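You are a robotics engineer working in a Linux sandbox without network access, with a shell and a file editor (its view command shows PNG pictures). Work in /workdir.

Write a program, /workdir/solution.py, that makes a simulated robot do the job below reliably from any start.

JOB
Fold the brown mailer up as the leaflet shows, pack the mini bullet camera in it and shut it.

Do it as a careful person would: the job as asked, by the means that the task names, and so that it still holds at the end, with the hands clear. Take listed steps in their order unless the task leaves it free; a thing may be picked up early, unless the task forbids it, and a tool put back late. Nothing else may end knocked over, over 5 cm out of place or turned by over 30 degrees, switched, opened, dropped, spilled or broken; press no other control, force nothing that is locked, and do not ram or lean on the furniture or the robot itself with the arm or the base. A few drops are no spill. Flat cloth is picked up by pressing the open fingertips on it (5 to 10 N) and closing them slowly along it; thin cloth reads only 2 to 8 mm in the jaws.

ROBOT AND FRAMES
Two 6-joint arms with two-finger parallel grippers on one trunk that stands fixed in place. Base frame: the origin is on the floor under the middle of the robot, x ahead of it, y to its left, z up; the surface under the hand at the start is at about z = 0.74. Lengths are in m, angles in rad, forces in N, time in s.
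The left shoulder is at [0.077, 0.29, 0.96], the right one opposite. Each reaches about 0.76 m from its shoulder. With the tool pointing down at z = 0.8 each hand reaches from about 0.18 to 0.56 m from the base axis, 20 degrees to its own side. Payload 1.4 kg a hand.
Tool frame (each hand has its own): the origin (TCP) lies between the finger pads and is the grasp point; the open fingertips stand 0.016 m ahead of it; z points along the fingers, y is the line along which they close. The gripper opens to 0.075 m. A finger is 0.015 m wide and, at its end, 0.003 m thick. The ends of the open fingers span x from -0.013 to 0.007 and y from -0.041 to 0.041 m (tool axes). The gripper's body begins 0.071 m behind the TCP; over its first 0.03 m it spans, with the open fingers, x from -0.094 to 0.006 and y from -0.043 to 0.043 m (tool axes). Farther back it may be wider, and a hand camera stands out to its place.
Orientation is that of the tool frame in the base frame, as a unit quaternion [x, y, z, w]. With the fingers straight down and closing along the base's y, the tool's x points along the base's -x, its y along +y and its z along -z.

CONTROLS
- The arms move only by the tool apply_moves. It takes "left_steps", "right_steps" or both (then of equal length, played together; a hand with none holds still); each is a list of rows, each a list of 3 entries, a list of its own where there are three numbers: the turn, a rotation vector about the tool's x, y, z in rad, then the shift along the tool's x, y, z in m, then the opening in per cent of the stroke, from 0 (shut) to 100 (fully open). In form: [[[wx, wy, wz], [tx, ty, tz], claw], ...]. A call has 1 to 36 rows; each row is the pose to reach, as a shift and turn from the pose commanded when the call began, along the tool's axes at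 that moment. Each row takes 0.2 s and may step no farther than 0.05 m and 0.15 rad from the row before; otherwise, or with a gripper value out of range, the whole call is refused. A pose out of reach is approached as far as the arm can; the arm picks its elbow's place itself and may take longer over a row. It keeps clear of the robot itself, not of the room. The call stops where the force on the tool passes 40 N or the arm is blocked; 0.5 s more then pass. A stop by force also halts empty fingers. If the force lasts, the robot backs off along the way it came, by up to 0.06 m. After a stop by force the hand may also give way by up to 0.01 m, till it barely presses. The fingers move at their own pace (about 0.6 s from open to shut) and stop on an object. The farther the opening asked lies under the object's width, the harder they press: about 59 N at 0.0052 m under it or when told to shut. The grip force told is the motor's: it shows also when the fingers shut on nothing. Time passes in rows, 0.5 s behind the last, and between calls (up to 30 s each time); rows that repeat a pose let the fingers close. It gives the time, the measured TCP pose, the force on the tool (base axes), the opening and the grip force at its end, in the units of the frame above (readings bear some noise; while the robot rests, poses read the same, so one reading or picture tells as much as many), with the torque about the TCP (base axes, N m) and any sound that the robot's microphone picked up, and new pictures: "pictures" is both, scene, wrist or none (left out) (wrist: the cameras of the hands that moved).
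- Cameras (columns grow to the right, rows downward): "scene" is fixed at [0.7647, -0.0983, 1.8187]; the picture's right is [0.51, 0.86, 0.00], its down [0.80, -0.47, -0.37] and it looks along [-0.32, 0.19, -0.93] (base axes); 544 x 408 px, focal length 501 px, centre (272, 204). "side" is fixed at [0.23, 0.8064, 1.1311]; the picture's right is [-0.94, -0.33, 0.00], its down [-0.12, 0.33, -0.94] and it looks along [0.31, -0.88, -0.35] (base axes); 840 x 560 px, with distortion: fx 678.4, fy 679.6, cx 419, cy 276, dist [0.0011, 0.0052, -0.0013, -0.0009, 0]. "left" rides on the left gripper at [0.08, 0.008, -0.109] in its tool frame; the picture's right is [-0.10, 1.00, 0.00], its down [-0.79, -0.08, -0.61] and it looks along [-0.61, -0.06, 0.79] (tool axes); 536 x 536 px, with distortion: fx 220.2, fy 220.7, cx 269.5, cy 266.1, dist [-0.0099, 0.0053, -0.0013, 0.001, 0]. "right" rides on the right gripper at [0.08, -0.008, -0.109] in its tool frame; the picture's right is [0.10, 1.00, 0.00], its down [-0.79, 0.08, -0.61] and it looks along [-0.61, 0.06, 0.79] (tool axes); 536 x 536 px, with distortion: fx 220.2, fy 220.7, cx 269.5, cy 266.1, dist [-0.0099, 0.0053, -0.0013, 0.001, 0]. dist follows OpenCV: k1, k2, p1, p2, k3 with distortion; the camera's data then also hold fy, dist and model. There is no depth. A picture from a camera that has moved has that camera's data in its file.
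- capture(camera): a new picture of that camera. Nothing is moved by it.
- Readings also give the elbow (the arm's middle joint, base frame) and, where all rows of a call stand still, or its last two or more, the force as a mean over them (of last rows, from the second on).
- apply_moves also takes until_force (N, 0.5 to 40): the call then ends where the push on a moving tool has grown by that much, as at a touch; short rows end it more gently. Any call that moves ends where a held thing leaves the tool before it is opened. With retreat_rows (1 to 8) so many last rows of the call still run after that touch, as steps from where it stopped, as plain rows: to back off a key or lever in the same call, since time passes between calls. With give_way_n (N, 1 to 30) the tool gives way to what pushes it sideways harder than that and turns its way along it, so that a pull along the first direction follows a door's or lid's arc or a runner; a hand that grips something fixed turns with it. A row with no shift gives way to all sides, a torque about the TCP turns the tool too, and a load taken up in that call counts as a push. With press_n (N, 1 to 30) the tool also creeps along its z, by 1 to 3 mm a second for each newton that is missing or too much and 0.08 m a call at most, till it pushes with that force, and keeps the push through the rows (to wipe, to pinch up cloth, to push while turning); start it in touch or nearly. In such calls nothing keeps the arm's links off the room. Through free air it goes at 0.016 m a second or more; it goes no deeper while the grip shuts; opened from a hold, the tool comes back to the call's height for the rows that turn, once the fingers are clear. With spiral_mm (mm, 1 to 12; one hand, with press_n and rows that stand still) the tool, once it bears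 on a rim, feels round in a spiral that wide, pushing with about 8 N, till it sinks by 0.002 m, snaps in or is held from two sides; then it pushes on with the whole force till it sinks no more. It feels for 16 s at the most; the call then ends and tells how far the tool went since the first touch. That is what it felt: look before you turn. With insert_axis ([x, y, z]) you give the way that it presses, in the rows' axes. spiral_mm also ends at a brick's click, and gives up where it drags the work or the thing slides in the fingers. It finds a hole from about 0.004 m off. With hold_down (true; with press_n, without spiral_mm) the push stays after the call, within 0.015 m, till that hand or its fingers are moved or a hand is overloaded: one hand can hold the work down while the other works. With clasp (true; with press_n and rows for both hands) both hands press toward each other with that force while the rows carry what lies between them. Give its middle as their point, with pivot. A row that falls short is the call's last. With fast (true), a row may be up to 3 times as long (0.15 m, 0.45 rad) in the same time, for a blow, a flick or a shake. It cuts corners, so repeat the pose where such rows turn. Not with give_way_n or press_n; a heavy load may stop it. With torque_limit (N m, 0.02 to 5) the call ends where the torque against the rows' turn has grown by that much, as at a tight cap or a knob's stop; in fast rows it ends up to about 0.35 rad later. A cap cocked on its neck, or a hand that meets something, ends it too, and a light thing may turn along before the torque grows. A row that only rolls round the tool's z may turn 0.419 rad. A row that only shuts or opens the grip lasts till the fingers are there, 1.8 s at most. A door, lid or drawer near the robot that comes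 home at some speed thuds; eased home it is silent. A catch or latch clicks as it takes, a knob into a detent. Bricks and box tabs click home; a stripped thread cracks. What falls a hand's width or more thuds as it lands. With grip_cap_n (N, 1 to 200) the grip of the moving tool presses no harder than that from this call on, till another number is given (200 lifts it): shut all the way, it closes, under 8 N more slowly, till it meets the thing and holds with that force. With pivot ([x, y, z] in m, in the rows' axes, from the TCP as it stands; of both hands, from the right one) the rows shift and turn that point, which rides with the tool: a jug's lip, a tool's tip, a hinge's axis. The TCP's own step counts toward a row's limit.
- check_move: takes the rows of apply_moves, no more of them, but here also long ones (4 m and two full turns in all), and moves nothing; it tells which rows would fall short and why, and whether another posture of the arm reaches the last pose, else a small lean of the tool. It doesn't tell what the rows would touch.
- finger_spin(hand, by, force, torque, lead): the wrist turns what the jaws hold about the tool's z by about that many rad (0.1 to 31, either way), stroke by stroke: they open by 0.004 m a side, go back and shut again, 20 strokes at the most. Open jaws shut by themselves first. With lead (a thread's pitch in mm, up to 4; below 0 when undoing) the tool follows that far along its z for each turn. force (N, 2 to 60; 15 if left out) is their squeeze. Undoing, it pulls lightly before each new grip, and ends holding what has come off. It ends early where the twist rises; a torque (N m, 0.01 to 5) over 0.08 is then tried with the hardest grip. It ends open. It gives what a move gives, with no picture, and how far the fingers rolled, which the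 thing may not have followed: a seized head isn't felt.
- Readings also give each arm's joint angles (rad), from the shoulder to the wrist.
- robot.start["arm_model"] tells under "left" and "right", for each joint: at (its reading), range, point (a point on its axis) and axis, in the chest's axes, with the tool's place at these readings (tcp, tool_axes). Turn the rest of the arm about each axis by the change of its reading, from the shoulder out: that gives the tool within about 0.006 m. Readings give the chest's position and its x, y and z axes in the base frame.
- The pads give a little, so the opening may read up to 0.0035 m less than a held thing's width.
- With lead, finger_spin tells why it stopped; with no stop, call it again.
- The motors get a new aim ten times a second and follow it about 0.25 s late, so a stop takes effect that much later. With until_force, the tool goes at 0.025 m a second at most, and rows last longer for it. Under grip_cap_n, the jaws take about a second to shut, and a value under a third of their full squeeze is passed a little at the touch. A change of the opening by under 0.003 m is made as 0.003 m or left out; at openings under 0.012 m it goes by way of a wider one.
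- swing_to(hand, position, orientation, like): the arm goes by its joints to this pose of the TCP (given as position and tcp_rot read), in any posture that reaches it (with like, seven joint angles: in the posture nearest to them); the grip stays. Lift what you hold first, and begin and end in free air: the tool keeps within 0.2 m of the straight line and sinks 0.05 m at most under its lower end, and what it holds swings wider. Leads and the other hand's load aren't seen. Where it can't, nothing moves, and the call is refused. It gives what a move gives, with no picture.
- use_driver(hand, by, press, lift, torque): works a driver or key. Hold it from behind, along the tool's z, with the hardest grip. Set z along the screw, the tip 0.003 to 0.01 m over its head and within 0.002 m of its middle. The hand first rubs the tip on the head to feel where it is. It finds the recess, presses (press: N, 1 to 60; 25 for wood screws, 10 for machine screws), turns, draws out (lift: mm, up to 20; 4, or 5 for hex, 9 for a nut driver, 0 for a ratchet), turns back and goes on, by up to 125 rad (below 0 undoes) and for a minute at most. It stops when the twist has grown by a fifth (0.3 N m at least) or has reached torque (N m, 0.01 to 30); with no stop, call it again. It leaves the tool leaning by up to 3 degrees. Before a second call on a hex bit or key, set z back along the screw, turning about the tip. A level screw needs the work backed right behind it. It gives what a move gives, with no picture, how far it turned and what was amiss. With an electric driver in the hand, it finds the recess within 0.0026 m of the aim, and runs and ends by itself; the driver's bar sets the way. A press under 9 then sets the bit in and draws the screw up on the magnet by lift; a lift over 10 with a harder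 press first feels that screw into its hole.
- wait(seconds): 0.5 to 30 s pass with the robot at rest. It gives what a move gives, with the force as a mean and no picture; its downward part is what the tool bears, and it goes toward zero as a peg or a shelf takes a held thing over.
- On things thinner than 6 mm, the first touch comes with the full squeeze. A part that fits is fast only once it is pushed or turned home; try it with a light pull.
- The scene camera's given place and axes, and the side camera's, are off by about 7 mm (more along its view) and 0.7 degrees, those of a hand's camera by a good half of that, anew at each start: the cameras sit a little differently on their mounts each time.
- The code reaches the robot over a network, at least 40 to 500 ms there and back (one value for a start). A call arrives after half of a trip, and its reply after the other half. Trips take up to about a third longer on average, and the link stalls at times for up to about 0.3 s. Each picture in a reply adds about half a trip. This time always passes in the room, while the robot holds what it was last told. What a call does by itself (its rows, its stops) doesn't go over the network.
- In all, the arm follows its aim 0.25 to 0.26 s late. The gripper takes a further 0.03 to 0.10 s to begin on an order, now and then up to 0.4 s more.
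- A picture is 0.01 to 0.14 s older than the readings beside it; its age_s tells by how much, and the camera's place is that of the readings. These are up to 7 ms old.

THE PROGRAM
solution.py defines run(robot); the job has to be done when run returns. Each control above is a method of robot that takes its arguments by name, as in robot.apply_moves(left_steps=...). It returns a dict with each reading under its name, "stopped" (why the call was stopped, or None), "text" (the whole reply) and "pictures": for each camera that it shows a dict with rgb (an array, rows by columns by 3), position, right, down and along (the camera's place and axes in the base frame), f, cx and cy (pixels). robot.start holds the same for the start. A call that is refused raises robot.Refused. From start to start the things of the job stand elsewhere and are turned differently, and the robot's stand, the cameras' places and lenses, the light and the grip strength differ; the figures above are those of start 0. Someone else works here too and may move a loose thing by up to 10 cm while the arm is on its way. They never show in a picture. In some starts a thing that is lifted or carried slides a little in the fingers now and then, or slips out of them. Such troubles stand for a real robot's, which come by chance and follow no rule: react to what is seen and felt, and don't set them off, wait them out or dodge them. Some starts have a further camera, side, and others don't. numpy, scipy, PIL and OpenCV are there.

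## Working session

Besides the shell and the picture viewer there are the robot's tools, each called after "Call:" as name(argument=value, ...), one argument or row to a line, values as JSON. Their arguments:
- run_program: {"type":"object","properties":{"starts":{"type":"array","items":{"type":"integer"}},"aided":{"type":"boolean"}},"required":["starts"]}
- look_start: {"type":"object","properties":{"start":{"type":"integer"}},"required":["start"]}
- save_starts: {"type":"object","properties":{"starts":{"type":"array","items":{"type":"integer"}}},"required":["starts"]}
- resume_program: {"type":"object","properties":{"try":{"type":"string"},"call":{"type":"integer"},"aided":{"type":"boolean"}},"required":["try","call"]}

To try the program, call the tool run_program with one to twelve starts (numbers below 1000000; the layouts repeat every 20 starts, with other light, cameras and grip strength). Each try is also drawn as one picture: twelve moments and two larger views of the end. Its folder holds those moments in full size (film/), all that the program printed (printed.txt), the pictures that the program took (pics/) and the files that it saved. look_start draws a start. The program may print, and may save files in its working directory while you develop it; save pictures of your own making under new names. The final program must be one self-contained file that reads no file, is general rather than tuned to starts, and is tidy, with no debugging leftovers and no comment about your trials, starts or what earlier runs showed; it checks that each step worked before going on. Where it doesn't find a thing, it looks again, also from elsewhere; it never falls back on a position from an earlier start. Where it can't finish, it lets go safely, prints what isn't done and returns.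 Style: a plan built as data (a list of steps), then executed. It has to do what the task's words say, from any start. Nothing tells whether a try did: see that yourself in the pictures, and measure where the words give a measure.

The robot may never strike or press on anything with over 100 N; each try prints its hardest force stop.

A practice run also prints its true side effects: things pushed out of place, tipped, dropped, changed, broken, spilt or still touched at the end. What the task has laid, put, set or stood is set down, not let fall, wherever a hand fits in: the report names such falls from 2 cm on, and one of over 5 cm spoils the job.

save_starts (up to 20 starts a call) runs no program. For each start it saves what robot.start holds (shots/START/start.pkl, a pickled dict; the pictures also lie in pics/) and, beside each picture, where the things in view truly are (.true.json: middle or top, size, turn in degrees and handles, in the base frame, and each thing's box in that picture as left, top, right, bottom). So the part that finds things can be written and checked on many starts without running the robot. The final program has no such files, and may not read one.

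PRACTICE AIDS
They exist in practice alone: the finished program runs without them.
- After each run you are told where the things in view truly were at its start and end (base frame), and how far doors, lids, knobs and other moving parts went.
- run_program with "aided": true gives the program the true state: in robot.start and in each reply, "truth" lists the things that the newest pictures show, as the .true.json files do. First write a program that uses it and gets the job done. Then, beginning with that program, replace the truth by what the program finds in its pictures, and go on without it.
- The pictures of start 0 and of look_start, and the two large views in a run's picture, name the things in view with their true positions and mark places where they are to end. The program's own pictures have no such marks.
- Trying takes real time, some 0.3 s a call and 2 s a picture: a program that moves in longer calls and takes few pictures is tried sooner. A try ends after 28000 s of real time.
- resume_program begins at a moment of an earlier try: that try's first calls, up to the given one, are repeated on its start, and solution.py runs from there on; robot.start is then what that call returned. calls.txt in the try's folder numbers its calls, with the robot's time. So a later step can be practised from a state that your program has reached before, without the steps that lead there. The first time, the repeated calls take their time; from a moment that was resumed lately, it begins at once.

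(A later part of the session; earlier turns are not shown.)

```bash
cd /workdir && wc -l src/*.py dev/*.py
```

```text
# Notes (dev only)
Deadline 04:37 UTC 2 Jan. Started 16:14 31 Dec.
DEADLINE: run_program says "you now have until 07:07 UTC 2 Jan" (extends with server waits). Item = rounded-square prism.
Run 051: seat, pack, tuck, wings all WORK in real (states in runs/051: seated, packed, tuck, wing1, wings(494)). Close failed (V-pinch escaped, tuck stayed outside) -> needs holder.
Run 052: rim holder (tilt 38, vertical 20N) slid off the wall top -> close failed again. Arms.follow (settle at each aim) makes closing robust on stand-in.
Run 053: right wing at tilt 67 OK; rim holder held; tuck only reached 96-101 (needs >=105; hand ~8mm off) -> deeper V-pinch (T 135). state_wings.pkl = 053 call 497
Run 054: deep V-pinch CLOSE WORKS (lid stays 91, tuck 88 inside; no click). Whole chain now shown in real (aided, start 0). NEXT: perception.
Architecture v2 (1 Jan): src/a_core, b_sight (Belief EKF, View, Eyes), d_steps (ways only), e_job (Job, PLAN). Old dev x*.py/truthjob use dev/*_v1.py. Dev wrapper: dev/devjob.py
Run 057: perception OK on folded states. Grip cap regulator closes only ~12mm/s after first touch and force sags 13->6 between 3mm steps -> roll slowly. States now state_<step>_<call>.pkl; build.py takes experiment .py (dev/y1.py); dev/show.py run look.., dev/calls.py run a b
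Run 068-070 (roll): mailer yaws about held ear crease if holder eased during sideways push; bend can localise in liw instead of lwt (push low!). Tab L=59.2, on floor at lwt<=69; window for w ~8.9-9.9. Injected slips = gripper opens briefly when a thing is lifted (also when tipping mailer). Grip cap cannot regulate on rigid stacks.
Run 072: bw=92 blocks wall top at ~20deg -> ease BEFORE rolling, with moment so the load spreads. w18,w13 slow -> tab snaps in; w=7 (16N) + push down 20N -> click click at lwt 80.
   486 src/a_core.py
   381 src/b_sight.py
   361 src/d_steps.py
   465 src/e_job.py
    18 dev/a3.py
    50 dev/a4.py
    19 dev/a5.py
   465 dev/a_core_v1.py
    24 dev/brief.py
    10 dev/build.py
     8 dev/calls.py
     9 dev/crop.py
   444 dev/d_steps_v1.py
   122 dev/devjob.py
    42 dev/dry.py
    14 dev/e1.py
    16 dev/e10.py
    23 dev/e11.py
    16 dev/e12.py
    19 dev/e13.py
    17 dev/e14.py
    11 dev/e15.py
    13 dev/e2.py
    14 dev/e3.py
    18 dev/e4.py
    16 dev/e5.py
    15 dev/e6.py
    19 dev/e7.py
    22 dev/e8.py
    13 dev/e9.py
    16 dev/g1.py
    13 dev/g2.py
    10 dev/g3.py
    20 dev/geo.py
    24 dev/h.py
    15 dev/kin0.py
    15 dev/lg.py
     7 dev/lg2.py
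   125 dev/lib.py
   137 dev/lib1.py
    18 dev/mc.py
    14 dev/mont.py
     6 dev/off.py
    32 dev/p.py
    17 dev/push.py
     7 dev/show.py
   133 dev/sim.py
     9 dev/st.py
     9 dev/sum.py
     8 dev/t1.py
    65 dev/truthjob.py
    12 dev/vis.py
     8 dev/x1.py
    18 dev/x10.py
    12 dev/x11.py
    10 dev/x12.py
     5 dev/x13.py
    25 dev/x14.py
    30 dev/x15.py
    10 dev/x16.py
    53 dev/x17.py
     2 dev/x18.py
     4 dev/x19.py
     7 dev/x2.py
    12 dev/x3.py
    13 dev/x4.py
    10 dev/x5.py
    17 dev/x6.py
     5 dev/x7.py
    12 dev/x8.py
     5 dev/x9.py
    15 dev/y1.py
    22 dev/y2.py
  4157 total
```

```bash
cd /workdir && cat src/e_job.py
```

```text
# ---------------------------------------------------------------- the job

RAISING, RAISED, BENCH = np.array([(350, 80, 42), (355, 30, 0), (425, 20, -2)], float)     # x, y, heading
ANYWHERE, NEAR, CLOSE_BY = np.inf, (40, 45, 20), (25, 25, 7)     # how far from the bench the mailer may be
ASIDE = shift(420, -420, TABLE_Z)


def hovering(x, y, z):
    return Aim(shift(x, y, z) @ DOWN, STROKE)


class Job:
    def __init__(self, robot):
        self.arms = Arms(robot)
        self.eyes = Eyes(self.arms)
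        self.item = None            # the bullet camera's frame, where it was last seen
        self.taken = None           # while it is carried: the ways that put it back
        self.holding = None         # the hand that holds the mailer, and the function that lays out its ways
        self.held = {}              # those ways
        self.resting = set()
        self.clicks = dict.fromkeys(SIDES, 0)
        self.seated = {side: [] for side in SIDES}      # where each side has been pressed home

    @property
    def mailer(self):
        return self.eyes.belief.mailer

    def angle(self, name):
        return self.eyes.belief[name][0]

    def is_at(self, station, within):
        return np.all(np.abs(self.eyes.belief['mailer'] - station) < within)

    # ---- looking and getting there

    def look(self, bent={}, slid=4.0, hands=SIDES):
        self.eyes.look([*self.eyes.fixed, *hands], slid, bent)

    def correct(self, side):
        self.arms.correct(side, np.radians(self.eyes.belief[f'{side} joints']))

    def travel(self, side, goal, load=0.0):
        other = OTHER[side]
        self.resting.discard(side)
        self.correct(side)
        self.arms.travel(side, goal, Obstacles(FURNITURE + self.mailer.blocks(), balls(other, self.arms.arm[other].aim, True), load))

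    def rest(self, side):
        if side not in self.resting:
            self.travel(side, hovering(360, 310 * SIDES[side], 920))
            self.resting.add(side)

    def approach(self, side, make, see=None, **choices):
        """Goes above a place of work, looks from there, and lays out the hand's ways from what it sees."""
        for _ in range(4):
            choice = easiest(side, partial(make, self.mailer), **choices)
            self.travel(side, *make(self.mailer, **choice)['above'])
            (see or partial(self.look, slid=1.5, hands=[side]))()
            self.correct(side)
            ways = make(self.mailer, **choice)
            if gap(self.arms.tool(side), ways['above'][0].tool)[0] < 20:
                self.arms.move(side, ways['above'], rest=0)
                return ways
        raise Trouble('things keep moving')

    def grasp(self, side, ways, force=200):
        self.arms.move(side, ways['reach'], pace=12)
        self.arms.move(side, ways['shut'], pace=100, rest=3, grip=force)

    def prepare(self, side, make):
        """Has the hand that does no work hold the mailer in the given way, or else rest."""
        if self.holding != (side, make):
            self.let_go()
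            self.rest(OTHER[side] if make else side)
            if make:
                self.hold(side, make)

    def hold(self, side, make):
        self.held = self.approach(side, partial(make, side=side))
        self.holding = side, make
        if 'land' in self.held:
            self.arms.press(side, *self.held['land'])
        else:
            self.grasp(side, self.held)
            self.arms.move(side, self.held['rise'])
        self.look({'back wall': 86} if make is upright_ways else {}, hands=[OTHER[side]])

    def let_go(self):
        if self.holding:
            side = self.holding[0]
            self.rest(OTHER[side])
            self.arms.move(side, self.held.get('open', []) + self.held['leave'], pace=25)
            if self.holding[1] is upright_ways and not any(self.clicks.values()):
                self.eyes.expect('back wall', 68, 6)
            self.holding = None

    def back_off(self):
        """Sets down what is carried and frees both hands, the one that holds the mailer last."""
        if self.taken:
            with suppress(Trouble):
                self.travel('right', *self.taken['lifted'], load=ITEM[1] / 2)
            self.put_item(self.taken)
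        for side in sorted(SIDES, key=lambda side: bool(self.holding) and side == self.holding[0]):
            if self.holding and side == self.holding[0]:
                with suppress(Trouble):
                    self.let_go()
            if side not in self.resting:
                self.arms.withdraw(side)
                with suppress(Trouble):
                    self.rest(side)
        self.holding = None

    def recover(self):
        """Frees the hands and looks anew, if need be from other places."""
        self.back_off()
        for side, y in ((None, 0), ('left', 130), ('right', -110), ('left', 30)):
            with suppress(Trouble):
                if side:
                    self.rest(OTHER[side])
                    self.travel(side, hovering(320, y, 990))
                return self.look(slid=10)
        raise Trouble('the mailer is not found')

    # ---- the bullet camera

    def survey(self, _):
        for side in ('right', 'left'):
            self.arms.travel(side, hovering(340, 340 * SIDES[side], 950), Obstacles(FURNITURE))
        self.eyes.find_blank('scene', 240, 60)
        x, y, _ = self.eyes.belief['mailer']
        x, y = np.clip(x + 10, 320, 390), np.clip(y + 70, 180, 310)
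        for side, across in (('left', y), ('right', y - 310)):
            self.travel(side, hovering(x, across, 950))
            self.eyes.find_blank(side, 60, 10)
        if 'side' in self.eyes.fixed:
            try:
                self.eyes.find_blank('side', 40, 5)
            except Trouble:
                self.eyes.fixed.remove('side')
        self.find_item()

    def find_item(self):
        for y in (None, -200, -400, -30):
            if y:
                self.rest('left')
                self.travel('right', hovering(390, y, 950))
            self.eyes.take(['scene', 'right'])
            frame = self.eyes.item((440, -200), 330, 0.72)
            if frame is not None:
                self.item = frame
                return
        raise Trouble('the bullet camera is not seen')

    def see_item(self):
        self.eyes.take(['right'])
        frame = self.eyes.item(self.item[:2, 3], 42, 0.33)
        if frame is None:
            return self.find_item()
        self.item = frame @ turn(z=180 * round((heading(self.item) - heading(frame)) / 180))

    def take_item(self, side, **choices):
        """Lifts the camera a little; tells the hand's attitude to it."""
        chosen = {}

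        def make(_, half, **attitude):
            chosen.update(attitude)
            return item_ways(self.item @ turn(z=half), **attitude)

        ways = self.approach(side, make, self.see_item, half=(0, 180), **choices)
        self.grasp(side, ways, 30)
        self.taken = ways
        self.arms.move(side, ways['lifted'])
        return chosen

    def put_item(self, ways):
        """Takes the camera to a place and sets it down, unless it has slipped out on the way."""
        self.arms.move('right', ways['lifted'], pace=30)
        if self.arms.width('right') > 30:
            self.arms.move('right', [ways['shut'][0].moved(z=-1)], pace=10)
            self.arms.move('right', ways['reach'], rest=3)
        self.taken = None
        self.arms.move('right', ways['above'])

    def set_aside(self, side):
        attitude = self.take_item(side, tilt=(0, 15, 30, -15, -30), flip=(1, -1), lean=(0, -10, 10))
        here = self.arms.arm[side].aim

        def make(half):
            ways = item_ways(ASIDE @ turn(z=half), **attitude)
            return {**ways, 'lifted': [here.toward(ways['lifted'][0], part) for part in np.linspace(0.1, 1, 10)]}

        self.put_item(make(**easiest(side, make, half=(0, 180, 25, -25, 155, -155))))
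        self.item = ASIDE
        self.see_item()

    def pack(self, side):
        def inside():
            return self.mailer.frame @ shift(2, 0, CARD) @ turn(z=-8)

        attitude = self.take_item(side, tilt=(25,), flip=(1,), lean=(-10,))
        beside = item_ways(shift(y=-180) @ inside(), **attitude)['lifted'][0]
        self.arms.move(side, [beside], pace=30, rest=0)
        self.travel(side, *item_ways(inside(), lift=85, **attitude)['lifted'], load=ITEM[1] / 2)
        self.look(hands=[side])
        self.correct(side)
        self.item = inside()
        self.put_item(item_ways(self.item, opening=56, lift=85, **attitude))
        self.see_item()
        self.look()

    def is_aside(self):
        return self.item[1, 3] < -350

    def is_packed(self):
        inside = inverse(self.mailer.frame) @ self.item
        return abs(inside[0, 3]) < 20 and abs(inside[1, 3]) < 28

    # ---- the folds

    def pinch_up(self, side, name, along, lean, flips, squeeze):
        arms = self.arms
        ways = self.approach(side, partial(pinch_ways, name=name, along=along, lean=lean, dip=4), tilt=(0, -10, 10, -20, 20), flip=flips)
        higher = arms.press(side, *ways['land'])
        ways = {key: [replace(goal, tool=shift(z=higher) @ goal.tool) for goal in way] for key, way in ways.items()}
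        arms.move(side, ways['shut'], pace=100, rest=3, grip=squeeze)
        if arms.width(side) > 30:
            arms.move(side, ways['roll'])
            arms.move(side, ways['unroll'], pace=30)
        arms.move(side, ways['leave'], pace=30)
        self.look({name: max(self.angle(name), 20)}, slid=8)

    def drag(self, side):
        ways = self.approach(side, partial(drag_ways, station=RAISING), high=(45, 20), angle=(50, 60, 70, 80), tilt=(0, -10, 10, -15, 20))
        self.grasp(side, ways)
        for part in ('carry', 'ease', 'open', 'leave'):
            self.arms.move(side, ways[part], rest=2)
        x, y, _ = place(ways['ease'][0].tool, TIP) - place(turn(z=RAISING[2]), (78, 100, 0))
        self.eyes.expect('mailer', (x, y, RAISING[2]), 10)
        self.look({'left back ear': 50}, slid=12)

    def raise_back(self, side):
        arms, other = self.arms, OTHER[side]
        ways = self.approach(side, partial(raise_ways, station=RAISED, final=BENCH + (10, -2, 5), angle=70, tilt=42, flip=-1))
        self.grasp(side, ways)
        arms.move(side, ways['slide'])
        self.eyes.expect('mailer', RAISED, 8)
        self.look({'back wall': 30, 'left back ear': 70}, slid=10, hands=[other])
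        floor = self.approach(other, partial(floor_ways, side=other, u=-28, v=-10, tilt=25, lean=-10, press=20))
        arms.press(other, *floor['land'])
        arms.move(side, ways['rise'])
        arms.move(other, [floor['leave'][0].moved(*away) for away in ((0, 0, 0), (-30, -40, 70), (-50, -150, 120))])
        arms.move(side, ways['over'])
        arms.settle(side, 16, 2)
        arms.move(side, ways['ease'])
        arms.move(side, ways['open'], rest=3)
        arms.move(side, ways['leave'])
        self.eyes.expect('mailer', BENCH, 10)
        self.look({'back wall': 66, 'left back ear': 18}, slid=12)

    def raise_front(self, side):
        arms = self.arms
        ways = self.approach(side, front_wall_ways)
        arms.follow(side, ways['reach'], 2)
        arms.move(side, ways['lift'], pace=10)
        if arms.miss(side) > 20:
            raise Trouble('the finger is caught')
        arms.move(side, ways['sweep'])
        arms.follow(side, ways['flatten'], 14)
        arms.move(side, ways['leave'], pace=25)
        self.look({'front wall': 81, 'left front ear': -3, 'right front ear': -3})

    def sweep(self, side, make, bent, most=12.0):
        ways = self.approach(side, partial(make, side=side))
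        self.arms.move(side, ways['reach'], pace=12)
        self.arms.move(side, ways['sweep'], pace=12 if 'squeeze' in ways else 20)
        if most:
            self.arms.settle(side, most)
        if 'squeeze' in ways:
            self.arms.move(side, ways['squeeze'], pace=12, rest=2, grip=200)
        self.arms.move(side, ways['leave'], pace=25)
        self.look(bent)

    def roll(self, side):
        arms, other, names = self.arms, OTHER[side], [f'{side} {name}' for name in SIDE_CREASES]
        ways = self.approach(side, partial(roll_ways, side=side))
        rest, clicks = {name: self.angle(name) for name in names}, arms.clicks
        flat = rest[names[0]] < 24
        if flat:
            arms.move(other, self.held['tip'], pace=10)
        arms.move(side, ways['reach'], pace=15)
        if flat:
            arms.move(other, self.held['level'], pace=10)
            self.look(dict(zip(names, (11, 6, 6))), hands=[side])
            if self.angle(names[0]) < 5 or not 80 < self.angle('back wall') < 93:
                raise Trouble('the mailer has slipped')
            self.correct(side)
            ways = roll_ways(self.mailer.folded(rest), side)
        arms.move(side, ways['sweep'], pace=10, grip=200)
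        for _ in range(3):
            if arms.clicks < clicks + 2 and arms.miss(side) < 18:
                arms.move(side, ways['squeeze'] + ways['draw'], pace=10)
        arms.move(side, ways['open'], rest=2)
        arms.move(side, ways['leave'])
        self.clicks[side] += arms.clicks - clicks
        self.look({'back wall': 87, **dict(zip(names, (90, 80, 100) if self.clicks[side] else (70, 65, 75)))})

    def seat(self, side):
        arms, clicks = self.arms, self.arms.clicks
        u = (0, 22, -22)[len(self.seated[side]) % 3]
        ways = self.approach(side, partial(seat_ways, side=side, press=8, u=u))
        higher = arms.press(side, *ways['land'])
        for press in (22, 29, 35):
            goal = seat_ways(self.mailer, side, press, u)['land'][0]
            arms.move(side, [replace(goal, tool=shift(z=higher) @ goal.tool)], rest=2)
            if self.clicks[side] + arms.clicks - clicks >= 2:
                break
        arms.move(side, ways['leave'])
        self.seated[side].append(u)
        self.clicks[side] += arms.clicks - clicks
        self.look({f'{side} {name}': 90 for name in SIDE_CREASES[1:]})

    def set_straight(self, within):
        """Slides the mailer back to where both hands reach all of it."""
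        for _ in range(2):
            if self.is_at(BENCH, within):
                return
            self.prepare('right', None)
            ways = self.approach('left', partial(carry_ways, station=BENCH))
            self.grasp('left', ways)
            self.arms.move('left', ways['carry'])
            self.arms.settle('left', 4)
            self.arms.move('left', ways['open'], rest=3)
            self.arms.move('left', ways['leave'])
            self.eyes.expect('mailer', BENCH, 8)
            self.look(slid=10)

    def bend_tuck(self, side):
        ways = self.approach(side, tuck_ways)
        self.grasp(side, ways)
        for part in ('bend', 'ease', 'open', 'leave'):
            self.arms.move(side, ways[part], rest=2)
        self.look({'tuck flap': 53, 'lid': -2})

    def close(self, side):
        arms, other = self.arms, OTHER[side]
        ways = self.approach(side, close_ways)
        arms.move(side, ways['reach'], pace=12)
        arms.move(side, ways['tilt'], pace=10)
        self.look({'lid': max(self.angle('lid'), 37), 'tuck flap': 82}, hands=[other])
        self.hold(other, rim_ways)
        self.correct(side)
        ways = close_ways(self.mailer)
        arms.follow(side, ways['tuck'], 7)
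        arms.move(side, ways['lower'], pace=10)
        arms.move(side, ways['leave'], pace=10)
        self.eyes.expect('lid', 80, 5)
        self.let_go()
        self.rest(other)
        self.look({'lid': 85, 'tuck flap': 88})

    def press_lid(self, side):
        ways = self.approach(side, lid_ways)
        self.arms.move(side, ways['reach'], pace=8, rest=3)
        self.arms.move(side, ways['leave'])
        self.rest(side)
        self.look({'lid': 90})


# ---------------------------------------------------------------- the plan

@dataclass
class Step:
    goal: str
    hand: str
    act: callable
    done: callable
    hold: callable = None   # how the other hand holds the mailer meanwhile
    within: tuple = CLOSE_BY
    back: int = 0           # how many steps to go back when it fails
    tries: int = 3


def bent(name, least, most=180):
    return lambda job: least < job.angle(name) < most


def ear_step(side, wall):
    name = f'{side} {wall} ear'
    make = partial(ear_ways, wall=wall, most={'front': 148, 'back': 160}[wall])
    return Step(f'fold the {name} in', side, partial(Job.sweep, make=make, bent={name: 82}), bent(name, 70), floor_ways, tries=4)


def side_steps(side, hold):
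    return [Step(f'roll the {side} side over its ears', side, Job.roll,
                 lambda job: job.clicks[side] or job.angle(f'{side} outer wall') > 82, hold, tries=5),
            Step(f'click the {side} tabs into their slots', side, Job.seat,
                 lambda job: job.seated[side] and job.clicks[side] >= 2, None if hold is upright_ways else hold, NEAR, back=1)]


def wing_step(side):
    name = f'{side} lid wing'
    return Step(f'bend the {name}', side, partial(Job.sweep, make=wing_ways, bent={name: 87}, most=0), bent(name, 76), steady_ways)


PLAN = [
    Step('find the blank and the bullet camera', 'left', Job.survey, lambda job: job.item is not None, within=ANYWHERE),
    Step('set the bullet camera aside', 'right', Job.set_aside, Job.is_aside, within=ANYWHERE, tries=5),
    Step('lift the left back ear', 'left', partial(Job.pinch_up, name='left back ear', along=6, lean=42, flips=(-1, 1), squeeze=9),
         bent('left back ear', 19), within=ANYWHERE, tries=8),
    Step('draw the blank within reach of both hands', 'left', Job.drag,
         lambda job: job.is_at(RAISING, (55, 35, 10)) and job.angle('left back ear') > 32, within=ANYWHERE, back=1, tries=4),
    Step('raise the back wall', 'left', Job.raise_back, bent('back wall', 48), within=ANYWHERE, back=2),
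    Step('lift the front wall', 'left', partial(Job.pinch_up, name='front wall', along=-40, lean=33, flips=(1,), squeeze=11),
         bent('front wall', 14), within=NEAR, tries=10),
    Step('raise the front wall', 'left', Job.raise_front, bent('front wall', 74), middle_ways, NEAR, back=1, tries=4),
    ear_step('left', 'front'),
    ear_step('left', 'back'),
    ear_step('right', 'front'),
    ear_step('right', 'back'),
    Step('set the front wall upright', 'right', partial(Job.sweep, make=partial(nudge_ways, angle=95), bent={'front wall': 84}, most=0),
         bent('front wall', 76), floor_ways),
    *side_steps('left', upright_ways),
    *side_steps('right', steady_ways),
    Step('pack the bullet camera', 'right', Job.pack, Job.is_packed, tries=5),
    Step('bend the tuck flap', 'left', Job.bend_tuck, bent('tuck flap', 40), steady_ways),
    wing_step('left'),
    wing_step('right'),
    Step('lower the lid with its flaps inside', 'left', Job.close, bent('lid', 70), tries=4),
    Step('press the lid home', 'left', Job.press_lid, bent('lid', 87), within=ANYWHERE, back=1),
]


def execute(job, plan):
    """Does each step that is not done yet. Returns the steps that are left."""
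    tried, number = [0] * len(plan), 0
    with suppress(Trouble, job.arms.robot.Refused):
        while number < len(plan):
            step = plan[number]
            if step.done(job):
                number += 1
                continue
            if tried[number] == step.tries:
                break
            tried[number] += 1
            try:
                job.set_straight(step.within)
                if number:
                    job.prepare(OTHER[step.hand], step.hold)
                step.act(job, step.hand)
            except (Trouble, job.arms.robot.Refused) as trouble:
                print(f'{step.goal}: {trouble}')
                if number:
                    job.recover()
            if not step.done(job):
                number -= step.back
    return plan[number:]


def run(robot):
    job = Job(robot)
    left = execute(job, PLAN)
    with suppress(Trouble, robot.Refused):
        job.back_off()
    for step in left:
        print('not done:', step.goal)
```

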